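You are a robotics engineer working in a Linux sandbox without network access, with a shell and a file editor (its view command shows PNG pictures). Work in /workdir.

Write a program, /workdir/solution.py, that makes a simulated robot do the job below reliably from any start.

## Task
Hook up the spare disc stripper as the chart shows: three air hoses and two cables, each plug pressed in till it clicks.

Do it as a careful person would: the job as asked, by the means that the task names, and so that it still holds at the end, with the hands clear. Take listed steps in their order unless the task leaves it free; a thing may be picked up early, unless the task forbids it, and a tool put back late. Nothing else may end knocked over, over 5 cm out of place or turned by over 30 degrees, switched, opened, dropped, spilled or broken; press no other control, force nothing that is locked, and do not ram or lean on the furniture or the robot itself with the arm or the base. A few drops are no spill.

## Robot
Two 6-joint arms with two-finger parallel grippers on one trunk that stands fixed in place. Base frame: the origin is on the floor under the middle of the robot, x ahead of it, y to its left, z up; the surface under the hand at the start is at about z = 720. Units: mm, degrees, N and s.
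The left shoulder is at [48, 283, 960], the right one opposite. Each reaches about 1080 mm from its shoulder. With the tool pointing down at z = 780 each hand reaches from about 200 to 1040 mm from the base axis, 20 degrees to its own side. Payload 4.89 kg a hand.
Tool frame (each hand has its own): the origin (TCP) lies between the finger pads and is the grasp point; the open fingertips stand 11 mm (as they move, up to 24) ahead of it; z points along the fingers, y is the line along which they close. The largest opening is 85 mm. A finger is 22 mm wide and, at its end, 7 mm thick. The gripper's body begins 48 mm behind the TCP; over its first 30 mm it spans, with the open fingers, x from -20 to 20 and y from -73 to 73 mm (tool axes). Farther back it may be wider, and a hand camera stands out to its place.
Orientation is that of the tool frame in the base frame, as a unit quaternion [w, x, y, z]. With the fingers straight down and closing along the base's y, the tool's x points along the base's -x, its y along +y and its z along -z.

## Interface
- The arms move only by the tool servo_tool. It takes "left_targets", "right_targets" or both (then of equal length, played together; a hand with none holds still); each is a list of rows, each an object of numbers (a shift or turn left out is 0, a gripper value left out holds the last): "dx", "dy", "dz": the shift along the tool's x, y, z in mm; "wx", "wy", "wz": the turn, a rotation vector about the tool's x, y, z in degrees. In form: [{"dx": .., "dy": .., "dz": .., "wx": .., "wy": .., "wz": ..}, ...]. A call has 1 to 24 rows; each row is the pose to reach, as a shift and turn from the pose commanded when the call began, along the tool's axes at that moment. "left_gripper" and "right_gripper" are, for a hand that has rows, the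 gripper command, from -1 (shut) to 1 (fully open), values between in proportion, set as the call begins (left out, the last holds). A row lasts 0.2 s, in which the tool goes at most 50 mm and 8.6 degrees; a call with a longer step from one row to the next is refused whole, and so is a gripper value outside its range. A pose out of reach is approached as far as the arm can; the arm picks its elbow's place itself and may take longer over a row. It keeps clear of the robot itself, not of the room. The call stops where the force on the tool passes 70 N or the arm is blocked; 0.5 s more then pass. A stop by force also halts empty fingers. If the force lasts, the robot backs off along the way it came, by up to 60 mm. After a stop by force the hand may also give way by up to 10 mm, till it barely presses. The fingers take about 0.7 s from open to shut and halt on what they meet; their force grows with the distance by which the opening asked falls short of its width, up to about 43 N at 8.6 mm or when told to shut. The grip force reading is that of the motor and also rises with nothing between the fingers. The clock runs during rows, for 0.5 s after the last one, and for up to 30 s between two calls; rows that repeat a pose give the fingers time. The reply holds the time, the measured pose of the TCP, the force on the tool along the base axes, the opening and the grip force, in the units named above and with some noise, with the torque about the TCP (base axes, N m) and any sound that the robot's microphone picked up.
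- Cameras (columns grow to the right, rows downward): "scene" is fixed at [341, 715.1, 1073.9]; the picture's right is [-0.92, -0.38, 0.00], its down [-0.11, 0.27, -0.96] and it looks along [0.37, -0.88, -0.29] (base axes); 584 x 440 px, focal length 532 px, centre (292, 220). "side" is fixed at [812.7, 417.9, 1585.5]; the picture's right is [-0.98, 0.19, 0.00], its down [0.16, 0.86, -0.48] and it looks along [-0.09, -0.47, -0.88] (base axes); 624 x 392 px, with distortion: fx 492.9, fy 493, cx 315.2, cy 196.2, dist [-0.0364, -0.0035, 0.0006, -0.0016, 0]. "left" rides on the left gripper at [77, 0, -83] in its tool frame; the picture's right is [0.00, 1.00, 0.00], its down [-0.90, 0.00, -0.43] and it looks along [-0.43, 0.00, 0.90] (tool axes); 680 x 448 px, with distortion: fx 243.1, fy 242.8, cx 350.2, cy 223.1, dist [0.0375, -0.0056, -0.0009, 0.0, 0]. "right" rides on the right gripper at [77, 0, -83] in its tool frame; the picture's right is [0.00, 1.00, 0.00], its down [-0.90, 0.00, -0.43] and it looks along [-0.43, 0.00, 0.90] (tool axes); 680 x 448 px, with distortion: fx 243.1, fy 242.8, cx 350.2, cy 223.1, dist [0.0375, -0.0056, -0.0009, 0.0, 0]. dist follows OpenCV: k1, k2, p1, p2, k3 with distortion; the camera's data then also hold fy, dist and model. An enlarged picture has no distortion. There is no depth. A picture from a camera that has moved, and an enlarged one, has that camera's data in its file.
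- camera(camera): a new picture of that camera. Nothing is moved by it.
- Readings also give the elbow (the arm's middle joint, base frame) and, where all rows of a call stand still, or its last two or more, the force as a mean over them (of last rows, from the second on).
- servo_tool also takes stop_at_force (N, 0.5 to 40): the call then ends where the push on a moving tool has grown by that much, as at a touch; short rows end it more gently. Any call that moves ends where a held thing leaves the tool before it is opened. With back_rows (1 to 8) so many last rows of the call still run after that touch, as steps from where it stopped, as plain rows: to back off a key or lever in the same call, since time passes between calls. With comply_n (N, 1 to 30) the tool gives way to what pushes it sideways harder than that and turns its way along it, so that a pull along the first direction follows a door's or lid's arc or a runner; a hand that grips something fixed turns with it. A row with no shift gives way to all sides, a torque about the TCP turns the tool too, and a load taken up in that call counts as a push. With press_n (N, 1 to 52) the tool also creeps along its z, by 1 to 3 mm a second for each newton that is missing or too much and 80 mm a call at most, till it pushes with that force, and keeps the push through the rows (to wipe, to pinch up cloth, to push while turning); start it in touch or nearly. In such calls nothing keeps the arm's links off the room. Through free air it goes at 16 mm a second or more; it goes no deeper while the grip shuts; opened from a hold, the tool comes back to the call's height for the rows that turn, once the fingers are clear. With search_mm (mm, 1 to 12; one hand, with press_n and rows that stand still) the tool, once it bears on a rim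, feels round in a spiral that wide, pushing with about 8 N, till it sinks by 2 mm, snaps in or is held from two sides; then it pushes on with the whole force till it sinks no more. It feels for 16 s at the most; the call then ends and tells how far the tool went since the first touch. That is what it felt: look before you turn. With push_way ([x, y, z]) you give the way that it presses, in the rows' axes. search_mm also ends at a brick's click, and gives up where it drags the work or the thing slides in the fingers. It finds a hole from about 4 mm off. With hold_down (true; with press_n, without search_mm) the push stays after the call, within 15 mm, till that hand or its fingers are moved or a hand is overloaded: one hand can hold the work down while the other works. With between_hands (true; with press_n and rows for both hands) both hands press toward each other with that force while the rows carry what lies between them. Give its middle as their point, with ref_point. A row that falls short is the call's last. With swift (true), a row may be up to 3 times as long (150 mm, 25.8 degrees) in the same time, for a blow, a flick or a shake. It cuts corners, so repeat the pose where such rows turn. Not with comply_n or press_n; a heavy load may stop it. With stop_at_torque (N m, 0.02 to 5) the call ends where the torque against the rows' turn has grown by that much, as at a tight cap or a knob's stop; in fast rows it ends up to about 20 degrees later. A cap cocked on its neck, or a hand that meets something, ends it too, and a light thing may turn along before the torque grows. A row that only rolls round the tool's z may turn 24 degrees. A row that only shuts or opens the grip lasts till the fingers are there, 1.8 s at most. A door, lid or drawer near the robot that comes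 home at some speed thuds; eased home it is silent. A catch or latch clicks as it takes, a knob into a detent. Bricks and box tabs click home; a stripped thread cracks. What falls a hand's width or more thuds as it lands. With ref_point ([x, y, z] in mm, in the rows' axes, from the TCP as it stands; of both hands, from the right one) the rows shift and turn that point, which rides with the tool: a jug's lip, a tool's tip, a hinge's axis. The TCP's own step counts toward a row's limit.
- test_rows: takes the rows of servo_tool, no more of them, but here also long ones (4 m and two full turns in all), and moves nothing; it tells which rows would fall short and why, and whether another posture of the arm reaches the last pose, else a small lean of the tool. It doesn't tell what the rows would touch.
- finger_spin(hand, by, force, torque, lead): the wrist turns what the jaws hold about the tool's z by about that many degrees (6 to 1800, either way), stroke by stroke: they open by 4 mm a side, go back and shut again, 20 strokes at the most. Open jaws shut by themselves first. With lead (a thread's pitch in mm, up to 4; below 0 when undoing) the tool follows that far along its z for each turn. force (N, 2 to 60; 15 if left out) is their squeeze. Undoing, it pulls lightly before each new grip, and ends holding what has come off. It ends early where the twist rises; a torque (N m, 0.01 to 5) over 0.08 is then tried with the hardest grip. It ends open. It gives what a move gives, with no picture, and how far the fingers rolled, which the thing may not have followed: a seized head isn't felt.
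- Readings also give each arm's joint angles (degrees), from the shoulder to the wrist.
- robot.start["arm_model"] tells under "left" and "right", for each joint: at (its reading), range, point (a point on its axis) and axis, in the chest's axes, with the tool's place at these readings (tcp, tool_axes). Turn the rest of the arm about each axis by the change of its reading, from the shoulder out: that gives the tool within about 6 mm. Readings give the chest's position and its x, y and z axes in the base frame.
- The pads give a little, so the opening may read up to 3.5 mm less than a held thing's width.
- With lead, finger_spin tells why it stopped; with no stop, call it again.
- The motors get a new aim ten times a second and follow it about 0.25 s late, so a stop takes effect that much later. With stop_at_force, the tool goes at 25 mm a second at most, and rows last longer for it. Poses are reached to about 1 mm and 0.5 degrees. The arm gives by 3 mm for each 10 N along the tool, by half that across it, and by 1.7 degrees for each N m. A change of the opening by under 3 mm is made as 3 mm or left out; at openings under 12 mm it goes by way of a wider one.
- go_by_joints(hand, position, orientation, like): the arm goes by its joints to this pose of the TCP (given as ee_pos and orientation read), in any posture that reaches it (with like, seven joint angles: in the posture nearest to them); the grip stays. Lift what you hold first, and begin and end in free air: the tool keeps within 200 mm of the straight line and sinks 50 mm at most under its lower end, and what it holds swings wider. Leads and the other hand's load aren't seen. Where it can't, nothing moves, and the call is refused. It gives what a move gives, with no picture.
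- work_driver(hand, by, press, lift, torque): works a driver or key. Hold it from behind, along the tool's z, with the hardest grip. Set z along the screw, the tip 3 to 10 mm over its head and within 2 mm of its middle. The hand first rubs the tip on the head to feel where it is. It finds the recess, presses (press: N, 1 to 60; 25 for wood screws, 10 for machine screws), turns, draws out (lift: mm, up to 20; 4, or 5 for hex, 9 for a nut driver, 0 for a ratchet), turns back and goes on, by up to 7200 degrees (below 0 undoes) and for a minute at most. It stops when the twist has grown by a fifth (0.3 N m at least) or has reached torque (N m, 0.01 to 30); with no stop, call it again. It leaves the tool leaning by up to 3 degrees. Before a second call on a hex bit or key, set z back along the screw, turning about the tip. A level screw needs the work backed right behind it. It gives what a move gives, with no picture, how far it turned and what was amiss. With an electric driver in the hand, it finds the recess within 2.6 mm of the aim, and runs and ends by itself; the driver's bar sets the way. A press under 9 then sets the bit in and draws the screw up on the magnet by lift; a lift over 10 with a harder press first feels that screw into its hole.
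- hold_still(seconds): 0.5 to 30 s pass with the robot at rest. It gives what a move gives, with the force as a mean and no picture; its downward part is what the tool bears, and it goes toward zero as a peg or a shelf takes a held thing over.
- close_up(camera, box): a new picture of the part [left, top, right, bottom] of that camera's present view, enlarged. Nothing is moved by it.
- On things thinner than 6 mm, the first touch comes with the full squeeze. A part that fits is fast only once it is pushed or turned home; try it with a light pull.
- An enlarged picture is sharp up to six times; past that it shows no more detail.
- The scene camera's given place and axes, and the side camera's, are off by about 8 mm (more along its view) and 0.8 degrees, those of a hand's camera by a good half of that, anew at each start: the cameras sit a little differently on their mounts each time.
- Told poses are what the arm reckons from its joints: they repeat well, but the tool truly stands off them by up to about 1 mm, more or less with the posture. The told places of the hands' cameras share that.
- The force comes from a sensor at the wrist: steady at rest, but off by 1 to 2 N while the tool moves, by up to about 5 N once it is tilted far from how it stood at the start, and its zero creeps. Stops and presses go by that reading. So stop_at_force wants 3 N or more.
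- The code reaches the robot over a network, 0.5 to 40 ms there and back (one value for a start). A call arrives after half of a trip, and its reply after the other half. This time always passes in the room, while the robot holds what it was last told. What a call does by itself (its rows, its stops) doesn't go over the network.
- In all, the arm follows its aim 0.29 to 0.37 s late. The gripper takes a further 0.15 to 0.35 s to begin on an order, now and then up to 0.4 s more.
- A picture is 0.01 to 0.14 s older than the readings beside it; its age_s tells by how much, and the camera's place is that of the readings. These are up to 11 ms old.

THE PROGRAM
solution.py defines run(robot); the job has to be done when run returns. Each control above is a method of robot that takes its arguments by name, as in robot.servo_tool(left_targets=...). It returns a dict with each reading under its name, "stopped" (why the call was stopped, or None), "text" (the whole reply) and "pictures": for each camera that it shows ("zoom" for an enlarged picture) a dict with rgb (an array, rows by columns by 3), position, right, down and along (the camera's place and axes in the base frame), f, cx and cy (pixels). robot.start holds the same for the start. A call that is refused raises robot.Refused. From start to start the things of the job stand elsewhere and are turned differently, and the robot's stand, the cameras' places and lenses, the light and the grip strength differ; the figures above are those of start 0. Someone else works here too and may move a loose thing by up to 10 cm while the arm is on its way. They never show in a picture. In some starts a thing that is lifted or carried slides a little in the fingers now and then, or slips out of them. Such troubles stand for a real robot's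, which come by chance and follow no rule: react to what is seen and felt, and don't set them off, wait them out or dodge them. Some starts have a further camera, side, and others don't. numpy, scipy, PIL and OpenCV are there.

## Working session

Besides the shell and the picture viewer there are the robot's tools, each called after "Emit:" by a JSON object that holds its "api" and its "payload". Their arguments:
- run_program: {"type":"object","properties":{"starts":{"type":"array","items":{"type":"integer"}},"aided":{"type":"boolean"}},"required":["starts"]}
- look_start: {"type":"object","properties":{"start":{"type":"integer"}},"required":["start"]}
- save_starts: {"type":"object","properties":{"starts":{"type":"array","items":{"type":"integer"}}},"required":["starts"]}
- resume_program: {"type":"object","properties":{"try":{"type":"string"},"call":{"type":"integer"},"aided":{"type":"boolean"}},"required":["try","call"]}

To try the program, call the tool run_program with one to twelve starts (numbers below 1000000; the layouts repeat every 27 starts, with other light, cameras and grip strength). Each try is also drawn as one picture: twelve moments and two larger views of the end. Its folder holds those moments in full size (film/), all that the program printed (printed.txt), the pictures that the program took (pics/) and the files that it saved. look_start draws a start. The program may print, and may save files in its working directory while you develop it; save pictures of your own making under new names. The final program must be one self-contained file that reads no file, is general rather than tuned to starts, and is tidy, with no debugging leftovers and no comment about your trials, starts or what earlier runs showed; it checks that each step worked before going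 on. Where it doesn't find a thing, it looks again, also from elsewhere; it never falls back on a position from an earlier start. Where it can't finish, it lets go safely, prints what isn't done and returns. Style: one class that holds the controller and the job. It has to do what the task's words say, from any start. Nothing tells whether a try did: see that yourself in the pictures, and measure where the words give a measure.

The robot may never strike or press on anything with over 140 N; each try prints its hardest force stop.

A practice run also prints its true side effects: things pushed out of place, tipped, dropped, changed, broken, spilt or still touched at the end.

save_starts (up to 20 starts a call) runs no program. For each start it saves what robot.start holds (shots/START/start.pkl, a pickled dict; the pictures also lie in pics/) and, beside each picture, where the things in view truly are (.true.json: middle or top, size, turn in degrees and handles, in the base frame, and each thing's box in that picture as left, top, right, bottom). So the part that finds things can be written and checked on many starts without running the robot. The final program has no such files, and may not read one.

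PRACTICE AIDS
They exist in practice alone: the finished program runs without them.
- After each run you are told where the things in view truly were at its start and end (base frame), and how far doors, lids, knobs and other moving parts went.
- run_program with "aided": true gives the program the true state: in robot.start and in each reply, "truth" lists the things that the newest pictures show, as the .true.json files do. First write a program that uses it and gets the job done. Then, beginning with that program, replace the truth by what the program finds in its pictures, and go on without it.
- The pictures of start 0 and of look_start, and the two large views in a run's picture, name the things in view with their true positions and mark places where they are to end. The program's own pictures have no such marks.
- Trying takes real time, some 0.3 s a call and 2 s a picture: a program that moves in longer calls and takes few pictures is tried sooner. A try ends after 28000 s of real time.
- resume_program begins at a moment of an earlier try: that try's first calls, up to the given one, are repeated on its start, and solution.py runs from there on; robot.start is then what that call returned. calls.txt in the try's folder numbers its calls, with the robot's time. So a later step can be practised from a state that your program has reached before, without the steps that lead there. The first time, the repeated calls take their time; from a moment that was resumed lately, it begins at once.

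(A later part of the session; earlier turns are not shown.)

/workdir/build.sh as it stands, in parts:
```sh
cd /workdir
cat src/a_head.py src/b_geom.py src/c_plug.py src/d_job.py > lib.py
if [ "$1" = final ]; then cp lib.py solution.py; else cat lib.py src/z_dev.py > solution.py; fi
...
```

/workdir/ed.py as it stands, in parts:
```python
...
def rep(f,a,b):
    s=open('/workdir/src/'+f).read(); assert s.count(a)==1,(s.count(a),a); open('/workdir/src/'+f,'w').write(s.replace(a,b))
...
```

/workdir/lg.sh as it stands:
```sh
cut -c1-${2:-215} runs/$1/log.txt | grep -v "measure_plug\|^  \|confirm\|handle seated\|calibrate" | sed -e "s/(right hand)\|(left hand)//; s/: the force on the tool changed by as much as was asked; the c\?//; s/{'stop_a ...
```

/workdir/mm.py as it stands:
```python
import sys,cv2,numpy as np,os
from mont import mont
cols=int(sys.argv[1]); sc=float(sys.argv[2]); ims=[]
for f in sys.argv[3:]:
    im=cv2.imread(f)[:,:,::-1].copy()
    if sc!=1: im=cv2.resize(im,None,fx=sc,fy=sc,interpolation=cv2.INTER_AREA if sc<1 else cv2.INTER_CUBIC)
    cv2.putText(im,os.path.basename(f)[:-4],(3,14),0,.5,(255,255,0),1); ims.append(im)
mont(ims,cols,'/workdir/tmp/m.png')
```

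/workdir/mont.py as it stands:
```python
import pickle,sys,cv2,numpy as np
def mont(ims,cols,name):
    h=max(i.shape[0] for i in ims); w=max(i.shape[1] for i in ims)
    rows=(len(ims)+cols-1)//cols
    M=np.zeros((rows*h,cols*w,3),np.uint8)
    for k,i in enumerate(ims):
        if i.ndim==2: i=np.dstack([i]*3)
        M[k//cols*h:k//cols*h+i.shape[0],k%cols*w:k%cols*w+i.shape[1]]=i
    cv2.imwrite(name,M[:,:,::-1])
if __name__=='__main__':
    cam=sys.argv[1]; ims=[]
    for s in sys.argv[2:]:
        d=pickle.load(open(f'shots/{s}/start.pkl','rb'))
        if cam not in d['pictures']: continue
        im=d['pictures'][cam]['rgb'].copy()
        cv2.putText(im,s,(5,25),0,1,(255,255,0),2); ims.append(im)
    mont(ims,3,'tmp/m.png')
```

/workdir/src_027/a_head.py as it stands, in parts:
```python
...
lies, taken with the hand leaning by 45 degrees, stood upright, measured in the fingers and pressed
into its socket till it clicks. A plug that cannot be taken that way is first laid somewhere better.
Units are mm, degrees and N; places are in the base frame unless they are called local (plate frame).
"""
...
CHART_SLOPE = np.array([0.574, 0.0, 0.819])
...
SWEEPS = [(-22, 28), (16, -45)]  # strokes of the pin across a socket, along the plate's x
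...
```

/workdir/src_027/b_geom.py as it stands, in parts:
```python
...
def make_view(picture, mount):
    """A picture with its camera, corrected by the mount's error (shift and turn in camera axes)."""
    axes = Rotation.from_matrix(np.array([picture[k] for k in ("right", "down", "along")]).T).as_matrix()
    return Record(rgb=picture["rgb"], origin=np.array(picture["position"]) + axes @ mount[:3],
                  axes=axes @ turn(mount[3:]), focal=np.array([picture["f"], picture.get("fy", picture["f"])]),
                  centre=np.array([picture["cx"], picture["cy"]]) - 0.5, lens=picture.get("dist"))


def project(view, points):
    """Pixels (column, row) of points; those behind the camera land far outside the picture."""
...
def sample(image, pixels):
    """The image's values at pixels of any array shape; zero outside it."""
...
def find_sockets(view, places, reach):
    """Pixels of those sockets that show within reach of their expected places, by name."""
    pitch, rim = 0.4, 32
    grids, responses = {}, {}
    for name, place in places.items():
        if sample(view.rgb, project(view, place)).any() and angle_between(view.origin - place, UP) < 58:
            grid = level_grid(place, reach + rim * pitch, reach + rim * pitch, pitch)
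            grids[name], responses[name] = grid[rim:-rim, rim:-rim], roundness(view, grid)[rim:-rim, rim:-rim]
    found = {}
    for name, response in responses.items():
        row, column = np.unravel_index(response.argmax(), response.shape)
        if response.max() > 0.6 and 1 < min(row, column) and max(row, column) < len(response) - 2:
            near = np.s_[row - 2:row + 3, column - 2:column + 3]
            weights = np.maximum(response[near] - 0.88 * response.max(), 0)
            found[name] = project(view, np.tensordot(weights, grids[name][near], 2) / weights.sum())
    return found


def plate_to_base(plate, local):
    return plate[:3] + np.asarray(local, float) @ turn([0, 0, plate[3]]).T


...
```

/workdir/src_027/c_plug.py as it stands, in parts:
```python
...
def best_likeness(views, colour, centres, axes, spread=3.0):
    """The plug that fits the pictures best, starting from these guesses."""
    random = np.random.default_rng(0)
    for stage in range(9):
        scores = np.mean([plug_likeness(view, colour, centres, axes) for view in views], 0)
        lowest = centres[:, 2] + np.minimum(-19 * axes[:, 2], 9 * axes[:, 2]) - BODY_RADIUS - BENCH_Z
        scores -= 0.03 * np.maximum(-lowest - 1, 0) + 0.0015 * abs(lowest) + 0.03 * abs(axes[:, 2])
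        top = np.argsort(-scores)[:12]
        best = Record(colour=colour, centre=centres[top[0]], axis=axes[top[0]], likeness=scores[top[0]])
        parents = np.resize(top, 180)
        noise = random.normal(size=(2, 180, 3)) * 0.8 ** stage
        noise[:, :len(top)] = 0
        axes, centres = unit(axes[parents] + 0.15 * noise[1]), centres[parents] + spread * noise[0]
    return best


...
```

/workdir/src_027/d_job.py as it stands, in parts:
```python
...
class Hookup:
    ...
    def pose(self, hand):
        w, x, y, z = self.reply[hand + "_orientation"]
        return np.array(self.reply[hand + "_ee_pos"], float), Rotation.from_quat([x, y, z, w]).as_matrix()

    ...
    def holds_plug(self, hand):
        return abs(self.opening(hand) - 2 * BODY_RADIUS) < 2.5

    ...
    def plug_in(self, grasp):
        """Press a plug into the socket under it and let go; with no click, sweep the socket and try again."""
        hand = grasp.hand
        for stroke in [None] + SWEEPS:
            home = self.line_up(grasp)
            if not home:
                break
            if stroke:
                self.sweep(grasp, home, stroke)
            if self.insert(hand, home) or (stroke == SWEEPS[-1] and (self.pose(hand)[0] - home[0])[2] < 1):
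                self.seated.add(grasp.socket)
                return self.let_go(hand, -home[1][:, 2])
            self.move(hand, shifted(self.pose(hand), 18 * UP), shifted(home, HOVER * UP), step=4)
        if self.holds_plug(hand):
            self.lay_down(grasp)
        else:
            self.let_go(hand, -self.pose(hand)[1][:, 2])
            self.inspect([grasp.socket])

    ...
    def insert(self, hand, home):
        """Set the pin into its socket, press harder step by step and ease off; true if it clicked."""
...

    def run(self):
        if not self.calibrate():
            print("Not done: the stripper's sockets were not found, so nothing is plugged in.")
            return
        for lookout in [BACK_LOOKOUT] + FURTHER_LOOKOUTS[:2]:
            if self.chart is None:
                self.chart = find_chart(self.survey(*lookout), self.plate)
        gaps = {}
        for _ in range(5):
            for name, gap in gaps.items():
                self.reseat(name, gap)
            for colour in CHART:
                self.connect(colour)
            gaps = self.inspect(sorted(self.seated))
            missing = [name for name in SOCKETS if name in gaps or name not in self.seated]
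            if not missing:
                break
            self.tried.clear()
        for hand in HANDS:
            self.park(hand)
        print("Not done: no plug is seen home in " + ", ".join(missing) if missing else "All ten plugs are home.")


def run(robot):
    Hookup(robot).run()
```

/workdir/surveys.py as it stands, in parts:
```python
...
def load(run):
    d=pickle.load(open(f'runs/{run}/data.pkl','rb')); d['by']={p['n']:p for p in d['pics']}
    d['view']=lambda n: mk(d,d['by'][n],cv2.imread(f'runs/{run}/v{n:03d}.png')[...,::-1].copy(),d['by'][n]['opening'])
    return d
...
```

```bash
cd /workdir && for r in runs/027_* runs/028_*; do echo -n "$(basename $r | cut -c10-):$(grep -c 'heard: snap' $r/log.txt)/$(grep -c 'pop' $r/log.txt) "; done; echo; python3 hic.py 028_start{28,30,32,34,35,37,38,39,42,43,44,45} | grep -v "plan_plugging None\|END" | cut -c1-135 | awk '/find_plugs/{fp=$0; next} /plan_shifting (left|right)/{printf "%s %s shift %s %s %s %s\n",$1,$2,$5,$6,$7,$8; next} {print}'
```

```text
27:10/0 29:10/0 31:10/0 33:10/0 36:10/0 40:10/0 41:10/0 46:10/0 47:10/0 48:10/0 49:10/0 50:10/0 28:10/0 30:10/0 32:10/0 34:10/0 35:10/0 37:10/0 38:10/0 39:10/0 42:10/0 43:10/0 44:10/0 45:10/0 
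== 028_start28
[120 c84] plan_drawing right [ 800. -349.3 727.9] h-90 e0 -> None held [11.6 0. 17.5] lean 90 wrist [0 0 1] open 22 cost 6 aim [ 897.7 
[166 c109] servo right {'stop_at_force': 6} [843.1 -568.5 755.4] [0 0.4 0.5] open 22 row 6 (right hand)F; the []
[156 c104] plan_plugging right [ 849.7 -583.3 727.9] h-82 e0 -> A held [ 1.7 0. 27.5] lean 45 wrist [0 0 1] open 22 cost 97 
[168 c110] pick False open 22 
[180 c121] shift [ 775.1 -223.7 727.9]
[304 c196] shift [774.4 193.8 727.9] h91
[383 c242] plan_shifting None 
[388 c245] plan_tugging right [794.1 -73.5 722.2] h-107 e-6 -> None held [11.6 0. 23.2] lean 90 wrist [-0.03 -0.09 1] open 28 cost 53 
[397 c248] servo right {'stop_at_force': 9} [796.8 -65.3 748.4] [-0.9 -0.4 2.8] open 28.3 row 14 (right hand)F; the []
[450 c274] servo right {} [680.2 -177.3 803.1] [-0.7 -1.9 -0.7] open 0 row 4 (right hand): the held thing left the tool []
[459 c278] insert False off [ 0.2 0.4 -4.9] 
[462 c279] look_in_hand None open 0 TRUE [([698 -10 763] -15 0) ([739 -182 760] 81 92)] 
[473 c284] measure_standing green [ 698.2 -178.2 756.3] None 
[478 c287] measure_standing green [ 698.2 -178.2 756.3] None 
[483 c290] measure_standing green [ 698.2 -178.2 756.3] None 
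[486 c291] inspect {} ['A' 'AIR' 'B' 'P' 'SHUT'] 
[488 c297] plan_shifting None 
[493 c300] plan_tugging right [ 770.3 -187.9 760.5] h-178 e14 -> None held [11.5 0. 12. ] lean 90 wrist [0.24 0.01 0.97] open 28 cost 3
[514 c308] servo right {'stop_at_force': 5} [839.8 -177.6 748.7] [-0.5 -0.5 0.8] open 2.3 row 5 (right hand)F; the []
== 028_start30
[72 c50] plan_plugging right [551.2 -47.8 727.9] h-122 e0 -> AIR held [ 1.7 0. 27.5] lean 45 wrist [0 0 1] open 22 cost 18 
[80 c53] pick False open 22.3 
[182 c114] plan_plugging left [799.5 255.1 727.9] h78 e0 -> A held [ 1.7 0. 27.5] lean 45 wrist [0 0 1] open 22 cost 26 
[192 c117] pick False open 22.3 
[204 c124] shift [773.9 257.9 727.9] h91
[472 c277] shift [ 915.4 -141.4 727.9]
== 028_start32
[70 c50] shift [600.8 -91.6 727.9] h-111
[246 c155] servo left {'stop_at_force': 6} [863.2 282.2 756.1] [-3.3 2.5 1.4] open 22.1 row 6 (left hand)F; the c []
[235 c150] plan_plugging left [872.4 299.9 727.9] h64 e-0 -> B held [ 1.7 0. 27.5] lean 45 wrist [0 0 1] open 22 cost 73 
[248 c156] pick False open 22.1 
[260 c165] shift [872.5 300.2 727.9] h64
[272 c170] servo left {'stop_at_force': 6} [866.6 288.5 755.3] [-0.7 0.1 0.4] open 22.4 row 5 (left hand)F; the c []
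[274 c171] pick False open 22.4 
[285 c180] plan_shifting None 
[289 c183] plan_tugging left [858.3 272. 727.9] h72 e0 -> None held [11.6 0. 23.2] lean 90 wrist [-0 -0 1] open 28 cost 35 
[326 c210] plan_shifting None 
[331 c213] plan_tugging left [770.2 0.4 727.9] h-79 e2 -> None held [11.6 0. 23.2] lean 90 wrist [-0.01 0.03 1] open 28 cost 61 
[340 c216] servo left {'stop_at_force': 9} [768.3 12.9 750] [-0.6 0.1 0.8] open 28.5 row 14 (left hand)F; the []
[351 c220] servo left {'stop_at_force': 5} [798.3 10.3 755.6] [-7.9 -1.9 2.8] open 3.2 row 5 (left hand)F; the c []
[600 c362] plan_plugging right [ 805.5 -301.1 737.4] h-143 e-48 -> IN held [ 1.7 0. 27.5] lean 45 wrist [-0.59 -0.45 0.67] open 22 cost
[614 c369] pick False open 0 
== 028_start34
[70 c51] plan_plugging right [572.7 -76.3 727.9] h-117 e0 -> AIR held [ 1.7 0. 27.5] lean 45 wrist [0 0 1] open 22 cost 21 
[78 c54] pick False open 21.6 
[87 c62] shift [603.1 -89.5 727.9] h-100
[110 c74] servo left {'stop_at_force': 5} [587.5 312.3 752.5] [-0.2 0.1 1] open 15.1 row 4 (left hand)F; the c []
[205 c134] shift [777.8 91.9 727.9] h98
[286 c190] plan_shifting None 
[292 c193] plan_tugging left [760.7 73.9 738.4] h-112 e8 -> None held [10.4 0. 11. ] lean 115 wrist [0.06 0.13 0.99] open 28 cost 57 
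[300 c196] servo left {'stop_at_force': 9} [762.9 80.5 751.5] [-0.2 1.3 1] open 28.1 row 14 (left hand)F; the []
[465 c292] shift [786.5 157.6 727.9] h73
[477 c295] pick False open 22.4 
== 028_start35
[31 c28] plan_drawing right [589.1 -22.1 727.9] h-92 e0 -> None held [11.6 0. 17.5] lean 90 wrist [0 0 1] open 22 cost 6 aim [ 568.1 -2
[201 c125] plan_plugging left [822.7 246.4 727.9] h73 e0 -> A held [ 1.7 0. 27.5] lean 45 wrist [0 0 1] open 22 cost 14 
[209 c128] pick False open 22.4 
[220 c135] shift [774.3 258.6 727.9] h92
== 028_start37
[118 c78] shift [781.6 272.7 727.9] h90
[198 c125] shift [772.4 -31. 727.9] h-90
[399 c246] look_in_hand [ 3.5 -0.3 26.9] lean 57.1 CAUGHT open 15.2 base [698. -52.7 792.4] tilt 0.3 TRUE [([873 129 728] 174 90) ([698
== 028_start38
[72 c51] shift [ 597.2 -188.6 727.9]
[192 c123] plan_shifting None 
[196 c126] plan_tugging right [ 791.9 -109.5 722.4] h-90 e-0 -> None held [11.6 0. 23.2] lean 90 wrist [0 -0 1] open 28 cost 62 
[384 c230] servo right {} [816.3 -252.9 869.8] [0.1 0.6 -0.4] open 0 row 18 (right hand): the held thing left the tool; the commanded p
[388 c230] carry FAILED 
[539 c319] plan_plugging right [ 816. -390.7 758. ] h-74 e-61 -> IN held [ 1.7 0. 27.5] lean 45 wrist [0.24 -0.84 0.49] open 22 cost 17
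[549 c322] pick False open 21.6 
[560 c332] plan_plugging right [ 809.3 -391.8 735.9] h161 e-59 -> IN held [ 1.7 0. 27.5] lean 45 wrist [-0.81 0.28 0.52] open 22 cost 1
[569 c335] pick False open 22.3 
[589 c347] servo right {'stop_at_force': 6} [820.2 -358.8 759.7] [-0.4 0.2 0.3] open 22 row 5 (right hand)F; the []
[590 c349] servo right {'stop_at_force': 6} [817.5 -357.6 759] [-0.8 -0.6 1.9] open 22 row 4 (right hand)F; the []
[578 c342] plan_plugging right [ 811.1 -375.2 727.9] h-109 e0 -> IN held [ 1.7 0. 27.5] lean 45 wrist [0 0 1] open 22 cost 8 
[592 c350] pick False open 22 
[602 c357] shift [ 803.2 -380.8 727.9]
[619 c364] pick False open 0 
== 028_start39
[149 c100] insert False off [-0.8 0.4 2.8] 
[160 c105] sweep (-22 28) 
[180 c119] shift [772.7 -82.5 727.9] h-90
[201 c130] servo right {'stop_at_force': 5} [834.9 -24.6 755.6] [-0.7 -0.8 0.1] open 15.6 row 5 (right hand)F; the []
[308 c192] plan_shifting None 
[312 c195] plan_tugging left [754.2 125.9 749.1] h-105 e28 -> None held [11.5 0. 12. ] lean 90 wrist [0.12 0.46 0.88] open 28 cost 62 
[347 c211] shift [774.1 -78.8 727.9] h-108
[361 c219] servo right {} [777.1 -67.1 794.3] [-0.2 -0.2 -0.7] open 0 row 5 (right hand): the held thing left the tool []
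[363 c219] pick False open 0 
[373 c227] shift [775.8 -99.7 727.9] h-105
== 028_start42
[203 c128] insert False off [-0.4 -0.1 3.8] 
[214 c133] sweep (-22 28) 
[218 c136] servo left {'press_n': 9} [681.6 131.8 790.5] [0 -0.6 3.1] open 15.2 row 3 (left hand): it sank and bears again or is held f
[236 c142] insert False off [0.7 0.9 2.7] 
[248 c147] sweep (16 -45) 
[516 c309] shift [840.2 -39.2 729. ]
== 028_start43
[28 c24] shift [ 598.8 -285.2 727.9]
[106 c70] shift [ 601.8 -140.3 727.9]
[272 c169] plan_drawing left [914.4 293.5 727.9] h66 e-0 -> None held [-11.6 0. 17.5] lean -90 wrist [0 0 1] open 22 cost 18 aim [898.2
[308 c196] plan_plugging left [804.4 94.5 727.9] h-74 e0 -> OPEN held [ 1.7 0. 27.5] lean 45 wrist [0 0 1] open 22 cost 25 
[318 c199] pick False open 22.1 
[425 c268] shift [ 895.4 -165.6 727.9]
[509 c314] plan_plugging left [885. 61.7 727.9] h63 e0 -> COIL held [ 1.7 0. 27.5] lean 45 wrist [0 0 1] open 22 cost 10 
[520 c317] pick False open 22.1 
[532 c325] plan_plugging left [914.3 40.3 727.9] h55 e0 -> COIL held [ 1.7 0. 27.5] lean 45 wrist [0 0 1] open 22 cost 3 
[543 c328] pick False open 22.4 
== 028_start44
[95 c65] servo right {'press_n': 9} [655 249.9 783.2] [-2 0.2 1] open 15.1 row 3 (right hand): it sank and bears again or is held from 
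[144 c92] look_in_hand [ 2.9 -0.4 27.1] lean 55.1 open 15.1 base [697.2 -32.1 796.5] tilt 9.9 TRUE [([781 142 728] -138 90) ([698 -32 7
[165 c106] shift [781.4 141.7 727.9] h131
[176 c113] servo left {'stop_at_force': 6} [788.8 133 747.8] [-1.4 0.8 5] open 22.1 row 2 (left hand)F; the c []
[249 c164] plan_plugging left [808.2 228.2 727.9] h87 e0 -> B held [ 1.7 0. 27.5] lean 45 wrist [0 0 1] open 22 cost 3 
[258 c167] pick False open 22.3 
[269 c176] shift [773.5 232.3 727.9] h92
[350 c222] shift [ 772.6 -126.4 727.9]
[538 c330] servo left {} [903.2 -46.4 791.6] [-2.6 1.7 1] open 0 row 5 (left hand): the held thing left the tool []
[523 c322] plan_plugging left [900.1 -66.8 727.9] h-96 e0 -> EYE held [ 1.7 0. 27.5] lean 45 wrist [0 0 1] open 22 cost 60 
[540 c330] pick False open 0 
[604 c372] plan_plugging right [ 856.5 -297.9 738. ] h-165 e-89 -> IN held [ 1.7 0. 27.5] lean 45 wrist [0.15 -0.99 0] open 22 cost 15 
[614 c375] pick False open 22.1 
== 028_start45
[72 c51] shift [ 602.7 -136.7 727.9]
[298 c182] servo right {'stop_at_force': 6} [827.6 -209.9 750.5] [-0.7 0.9 -3.6] open 22.4 row 6 (right hand)F; the []
```

```bash
cd /workdir && sh lg.sh 028_start28 | sed -n 14,34p | cut -c1-200; ls runs/028_start28/v0[89]* runs/028_start28/v10* | tr '\n' ' '
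```

```text
[101 c68] servo right {} [656.3 150.1 777] [-0.1 -2.5 19.1] open 15.2 None ['heard: snap']
[105 c69] insert True off [-0.6 -0.7 -0.5] 
[120 c84] find_plugs red 2 ['[ 800. -349.3 727.9] h-90 e0' '[684.7 -23. 761.6] h138 e-0'] TRUE [([685 -23 762] 48 90) ([799 -349 728] 180 90)] 
[120 c84] plan_plugging right [684.7 -23. 761.6] h138 e-0 -> A held [ 1. 0. 28.2] lean 45 wrist [-0 0 1] open 22 cost 35 
[120 c84] resting_pose [ 857.7 -568.8 746.2] cost 42 
[120 c84] resting_pose [ 857.7 -568.8 746.2] cost 42 
[120 c84] resting_pose [ 857.7 -563.6 748.2] cost 42 
[120 c84] resting_pose [ 857.7 -563.6 748.2] cost 42 
[120 c84] resting_pose [ 857.7 -574.1 748.2] cost 42 
[120 c84] resting_pose [ 857.7 -574.1 748.2] cost 42 
[120 c84] resting_pose [ 857.7 -562.8 748.5] cost 42 
[120 c84] resting_pose [ 857.7 -562.8 748.5] cost 42 
[120 c84] resting_pose [ 857.7 -575. 748.5] cost 42 
[120 c84] resting_pose [ 857.7 -575. 748.5] cost 42 
[120 c84] resting_pose [ 857.7 -559.8 747. ] cost 42 
[120 c84] resting_pose [ 857.7 -559.8 747. ] cost 42 
[120 c84] plan_drawing right [ 800. -349.3 727.9] h-90 e0 -> None held [11.6 0. 17.5] lean 90 wrist [0 0 1] open 22 cost 6 aim [ 897.7 -579.4 728.2] 
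[139 c92] pick True open 15.2 
[139 c93] look_in_hand [11.9 -0.2 18. ] lean 89.4 open 15.2 base [ 800.3 -349.3 772.4] tilt 89.6 TRUE [([685 -23 762] 48 90) ([800 -349 773] -179 90)] 
[139 c93] resting_pose [ 857.5 -568.3 746.6] cost 42 
[152 c98] lay_down done 
runs/028_start28/v081.png runs/028_start28/v082.png runs/028_start28/v083.png runs/028_start28/v084.png runs/028_start28/v087.png runs/028_start28/v090.png runs/028_start28/v093.png runs/028_start28/v100.png runs/028_start28/v101.png runs/028_start28/v102.png runs/028_start28/v103.png runs/028_start28/v104.png runs/028_start28/v107.png 
```

```bash
cd /workdir && python3 mm.py 2 1.2 runs/028_start28/v101.png runs/028_start28/v107.png
```

```text
(no output)
```

View /workdir/tmp/m.png

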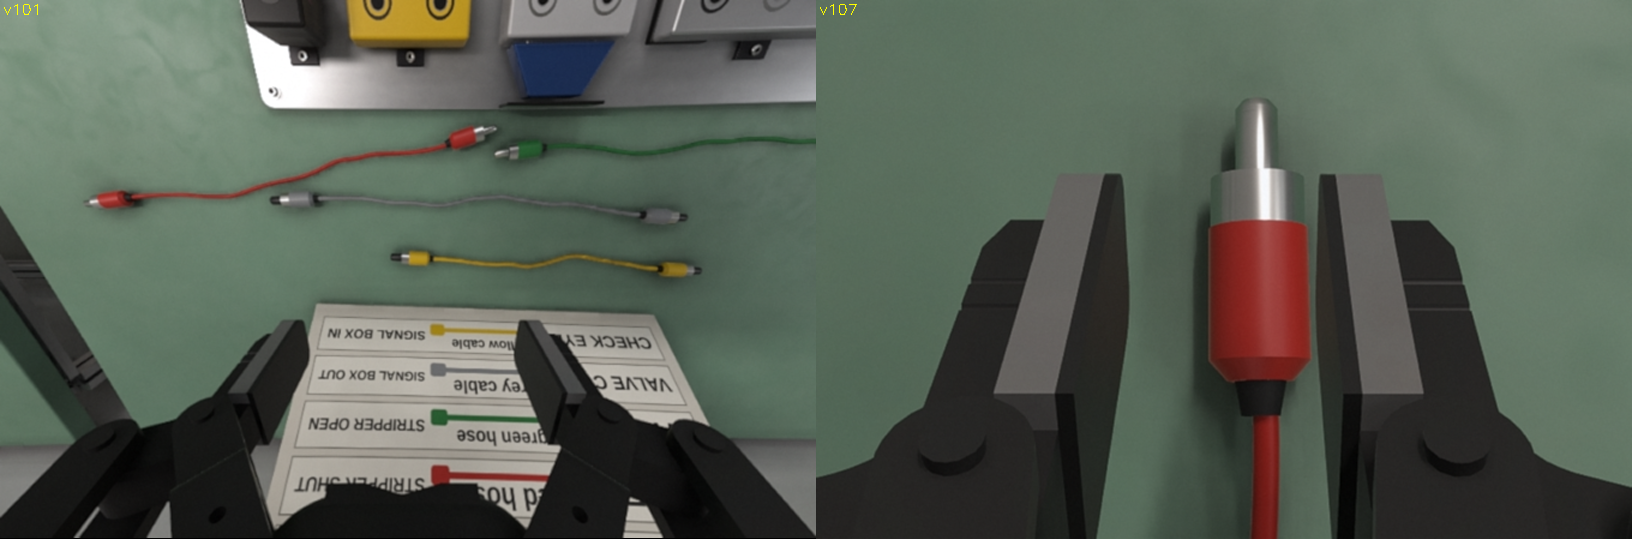

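```bash
cd /workdir && cat > t16.py <<'E'
from surveys import *
runs={int(r.split('start')[1])%27:r.split('/')[1] for r in sorted(glob.glob('runs/017_*')+glob.glob('runs/02[78]_*'))}
tiles=[]
for k in sorted(runs):
    d=load(runs[k]); S=pickle.load(open(f'shots/{k}/start.pkl','rb'))
    u,v=np.meshgrid(np.linspace(210,-210,330),np.linspace(300,0,200))
    P=plate_to_base(d['chart'],u[...,None]*[0,1,0]+v[...,None]*CHART_SLOPE)
    V=make_view(S['pictures']['scene'],np.zeros(6)); im=sample(V.rgb,project(V,P))
    best=np.zeros(u.shape)
    for n,p in list(d['by'].items())[:4]:
        if 'dist' in p:
            V=d['view'](n); px=project(V,P); w=sample(V.open,px)/np.linalg.norm(P-V.origin,axis=-1); m=w>best; best=np.maximum(best,w); im[m]=sample(V.rgb,px)[m]
    im=np.ascontiguousarray(im); cv2.putText(im,str(k),(2,14),0,0.5,(255,0,255),2); tiles.append(im)
tiles+=[tiles[0]*0]*(30-len(tiles))
cv2.imwrite('tmp/m.png',np.vstack([np.hstack(tiles[i:i+6]) for i in range(0,30,6)])[...,::-1])
E
python3 t16.py
```

```text
(no output)
```

View /workdir/tmp/m.png

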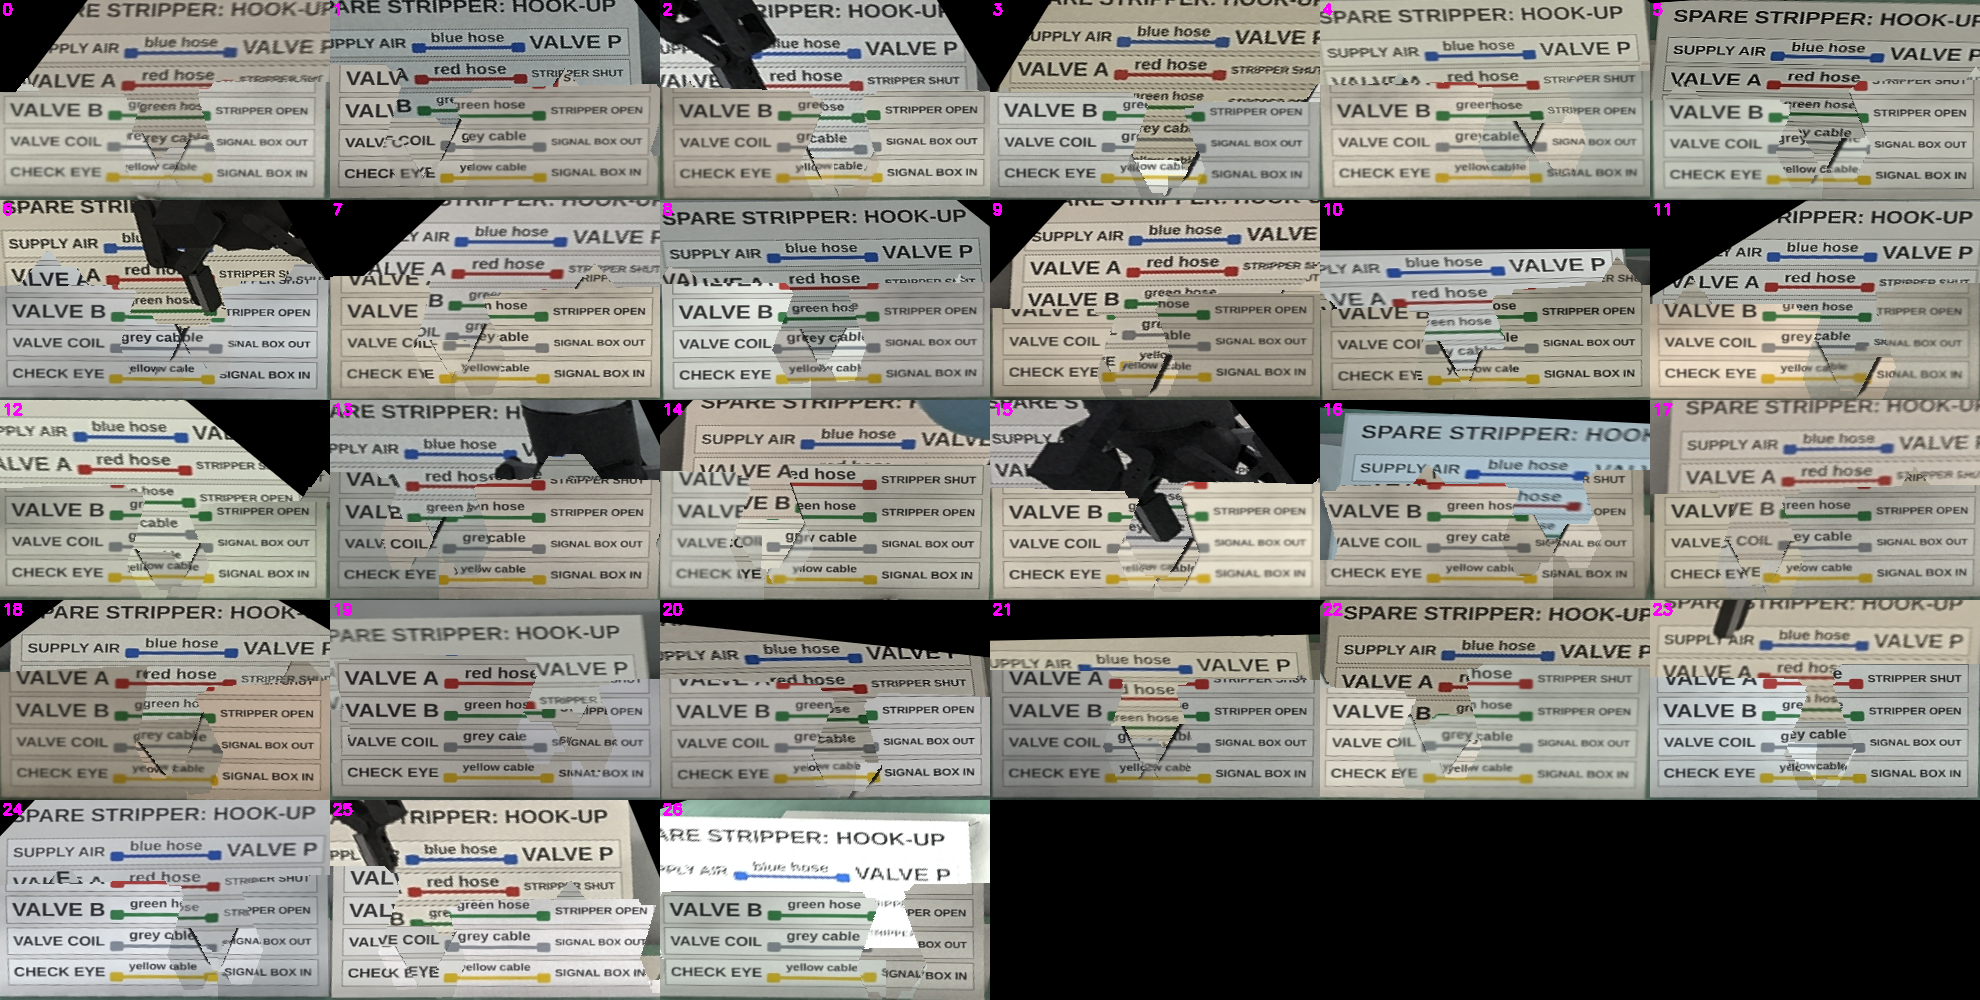

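```bash
cd /workdir && cat > t17.py <<'E'
from surveys import *
runs={int(r.split('start')[1])%27:r.split('/')[1] for r in sorted(glob.glob('runs/017_*')+glob.glob('runs/02[78]_*'))}
tiles=[]
for k in sorted(runs):
    d=load(runs[k])
    u,v=np.meshgrid(np.linspace(225,-340,990),np.linspace(-12,-44,56))
    P=plate_to_base(d['plate'],np.stack([v,u,np.where(u<-285,61,34)],-1))
    im=np.zeros(u.shape+(3,),np.uint8); best=np.zeros(u.shape)
    for n,p in list(d['by'].items())[:4]:
        if 'dist' in p:
            V=d['view'](n); px=project(V,P); w=sample(V.open,px)/np.linalg.norm(P-V.origin,axis=-1); m=w>best; best=np.maximum(best,w); im[m]=sample(V.rgb,px)[m]
    cv2.putText(im,str(k),(90,30),0,0.7,(255,0,255),2); tiles.append(im)
tiles+=[tiles[0]*0]
cv2.imwrite('tmp/m.png',np.vstack([np.hstack(tiles[i:i+2]) for i in range(0,28,2)])[...,::-1])
E
python3 t17.py
```

```text
(no output)
```

View /workdir/tmp/m.png

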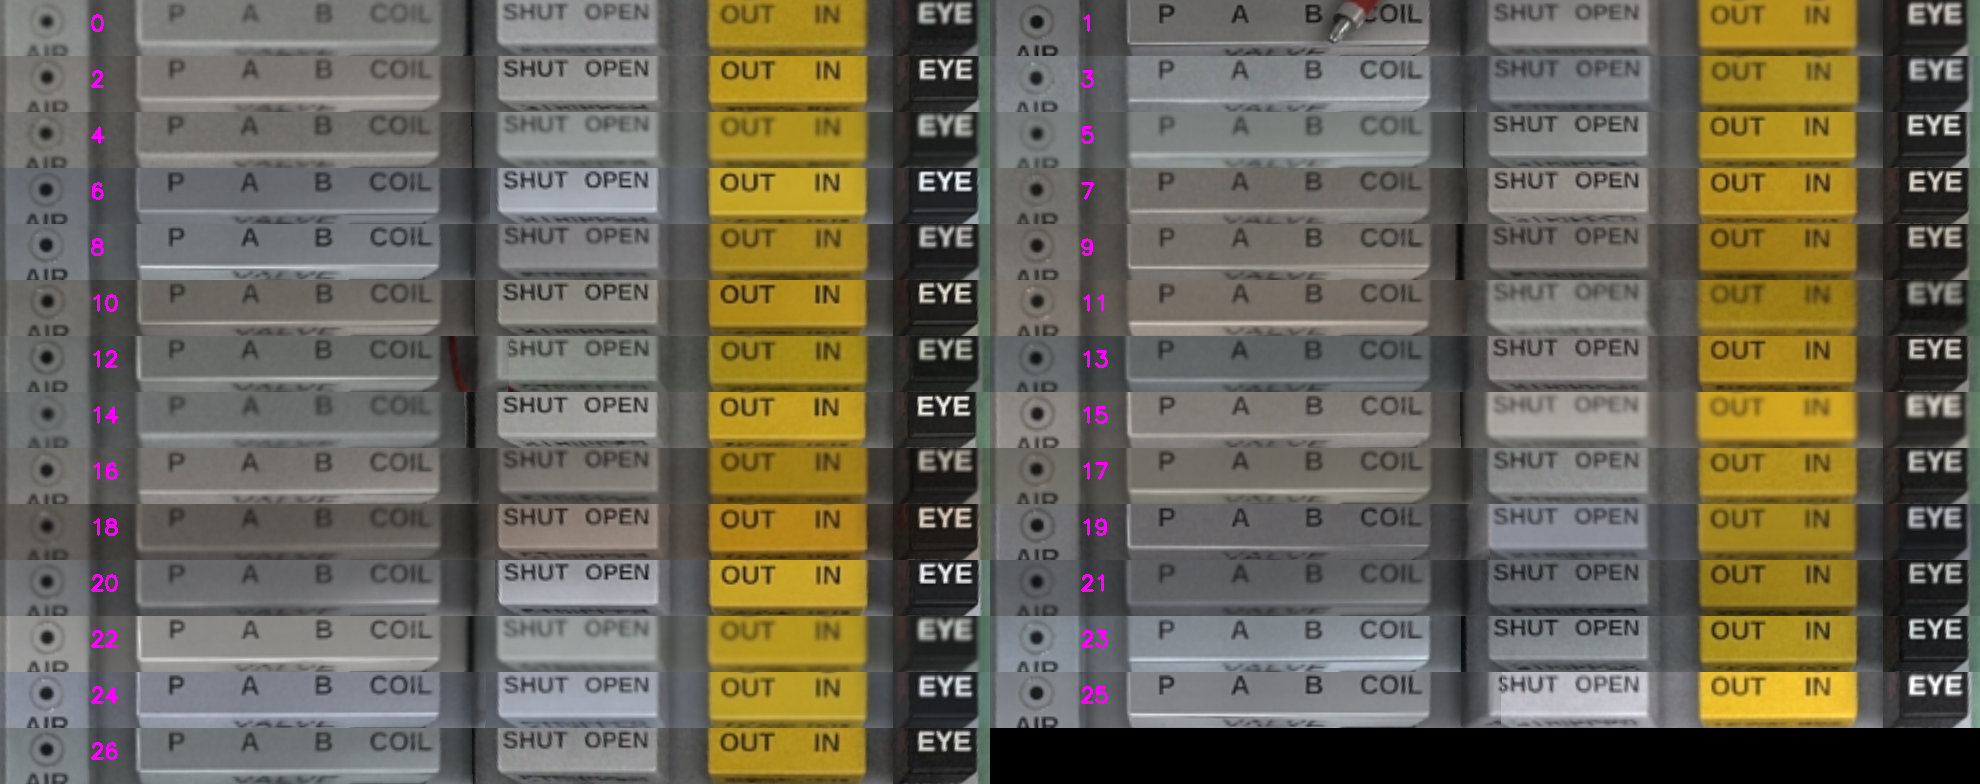

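```bash
cd /workdir && cat > e31.py <<'E'
from ed import *
rep('b_geom.py','''            near = np.s_[row - 2:row + 3, column - 2:column + 3]
            weights = np.maximum(response[near] - 0.88 * response.max(), 0)
            found[name] = project(view, np.tensordot(weights, grids[name][near], 2) / weights.sum())''','''            window = np.s_[row - 2:row + 3, column - 2:column + 3]
            weights = np.maximum(response[window] - 0.88 * response.max(), 0)
            found[name] = project(view, np.tensordot(weights, grids[name][window], 2) / weights.sum())''')
rep('d_job.py','''            if self.insert(hand, home) or (stroke == SWEEPS[-1] and (self.pose(hand)[0] - home[0])[2] < 1):
''','''            clicked = self.insert(hand, home)
            fully_down = self.holds_plug(hand) and (self.pose(hand)[0] - home[0])[2] < 1
            if clicked or (fully_down and stroke == SWEEPS[-1]):
''')
rep('d_job.py','''    def run(self):
''','''    def run(self):
        """Connect the leads in the chart's order, look all plugs over and make good what is amiss."""
''')
rep('a_head.py','''into its socket till it clicks. A plug that cannot be taken that way is first laid somewhere better.
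''','''into its socket till it clicks. A plug that cannot be taken that way is first laid somewhere better,
if need be by its lead. At the end every plug is looked at, and one that is not home is done again.
''')
E
python3 e31.py && sh build.sh final && cat chk.py && grep -n "open(\|pickle\|truth\|print(" solution.py; python3 -m pyflakes solution.py 2>&1 | head; python3 -c "
import random
random.seed(5)
L=list(range(27)); random.shuffle(L)
print([27*random.randrange(5,30000)+k for k in L], L)"
```

```text
1417 lines
import dis,builtins,re,lib
src=open('lib.py').read()
def walk(c):
    for i in dis.get_instructions(c):
        if i.opname=='LOAD_GLOBAL' and not hasattr(lib,i.argval) and not hasattr(builtins,i.argval): print('UNDEFINED',i.argval,'in',c.co_name)
    for k in c.co_consts:
        if hasattr(k,'co_code'): walk(k)
walk(compile(src,'lib','exec'))
for a in set(re.findall(r'self\.(\w+)',src)):
    if not hasattr(lib.Hookup,a) and not re.search(r'self\.%s\b[^\n(]* = '%a,src): print('NO ATTR',a)
for n in set(re.findall(r'def (\w+)',src))|set(re.findall(r'\b([A-Z_]{4,})\b',src)):
    if len(re.findall(r'\b%s\b'%n,src))<2 and n not in('__init__','INTER_LINEAR','MORPH_CLOSE'): print('UNUSED',n)
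for i,l in enumerate(src.split('\n')):
    if len(l)>120: print('LONG',i+1,end=' ')
print(len(src.split('\n')),'lines')
1394:            print("Not done: the stripper's sockets were not found, so nothing is plugged in.")
1412:        print("Not done: no plug is seen home in " + ", ".join(missing) if missing else "All ten plugs are home.")
python3.13: No module named pyflakes
[767585, 677602, 344686, 141330, 674226, 705388, 63800, 122928, 546849, 546424, 393693, 112215, 117143, 1716, 771114, 4838, 185437, 684565, 190769, 146853, 772000, 147440, 256090, 277625, 176117, 477206, 775270] [2, 10, 4, 12, 9, 13, 26, 24, 18, 25, 6, 3, 17, 15, 21, 5, 1, 7, 14, 0, 16, 20, 22, 11, 23, 8, 19]
```

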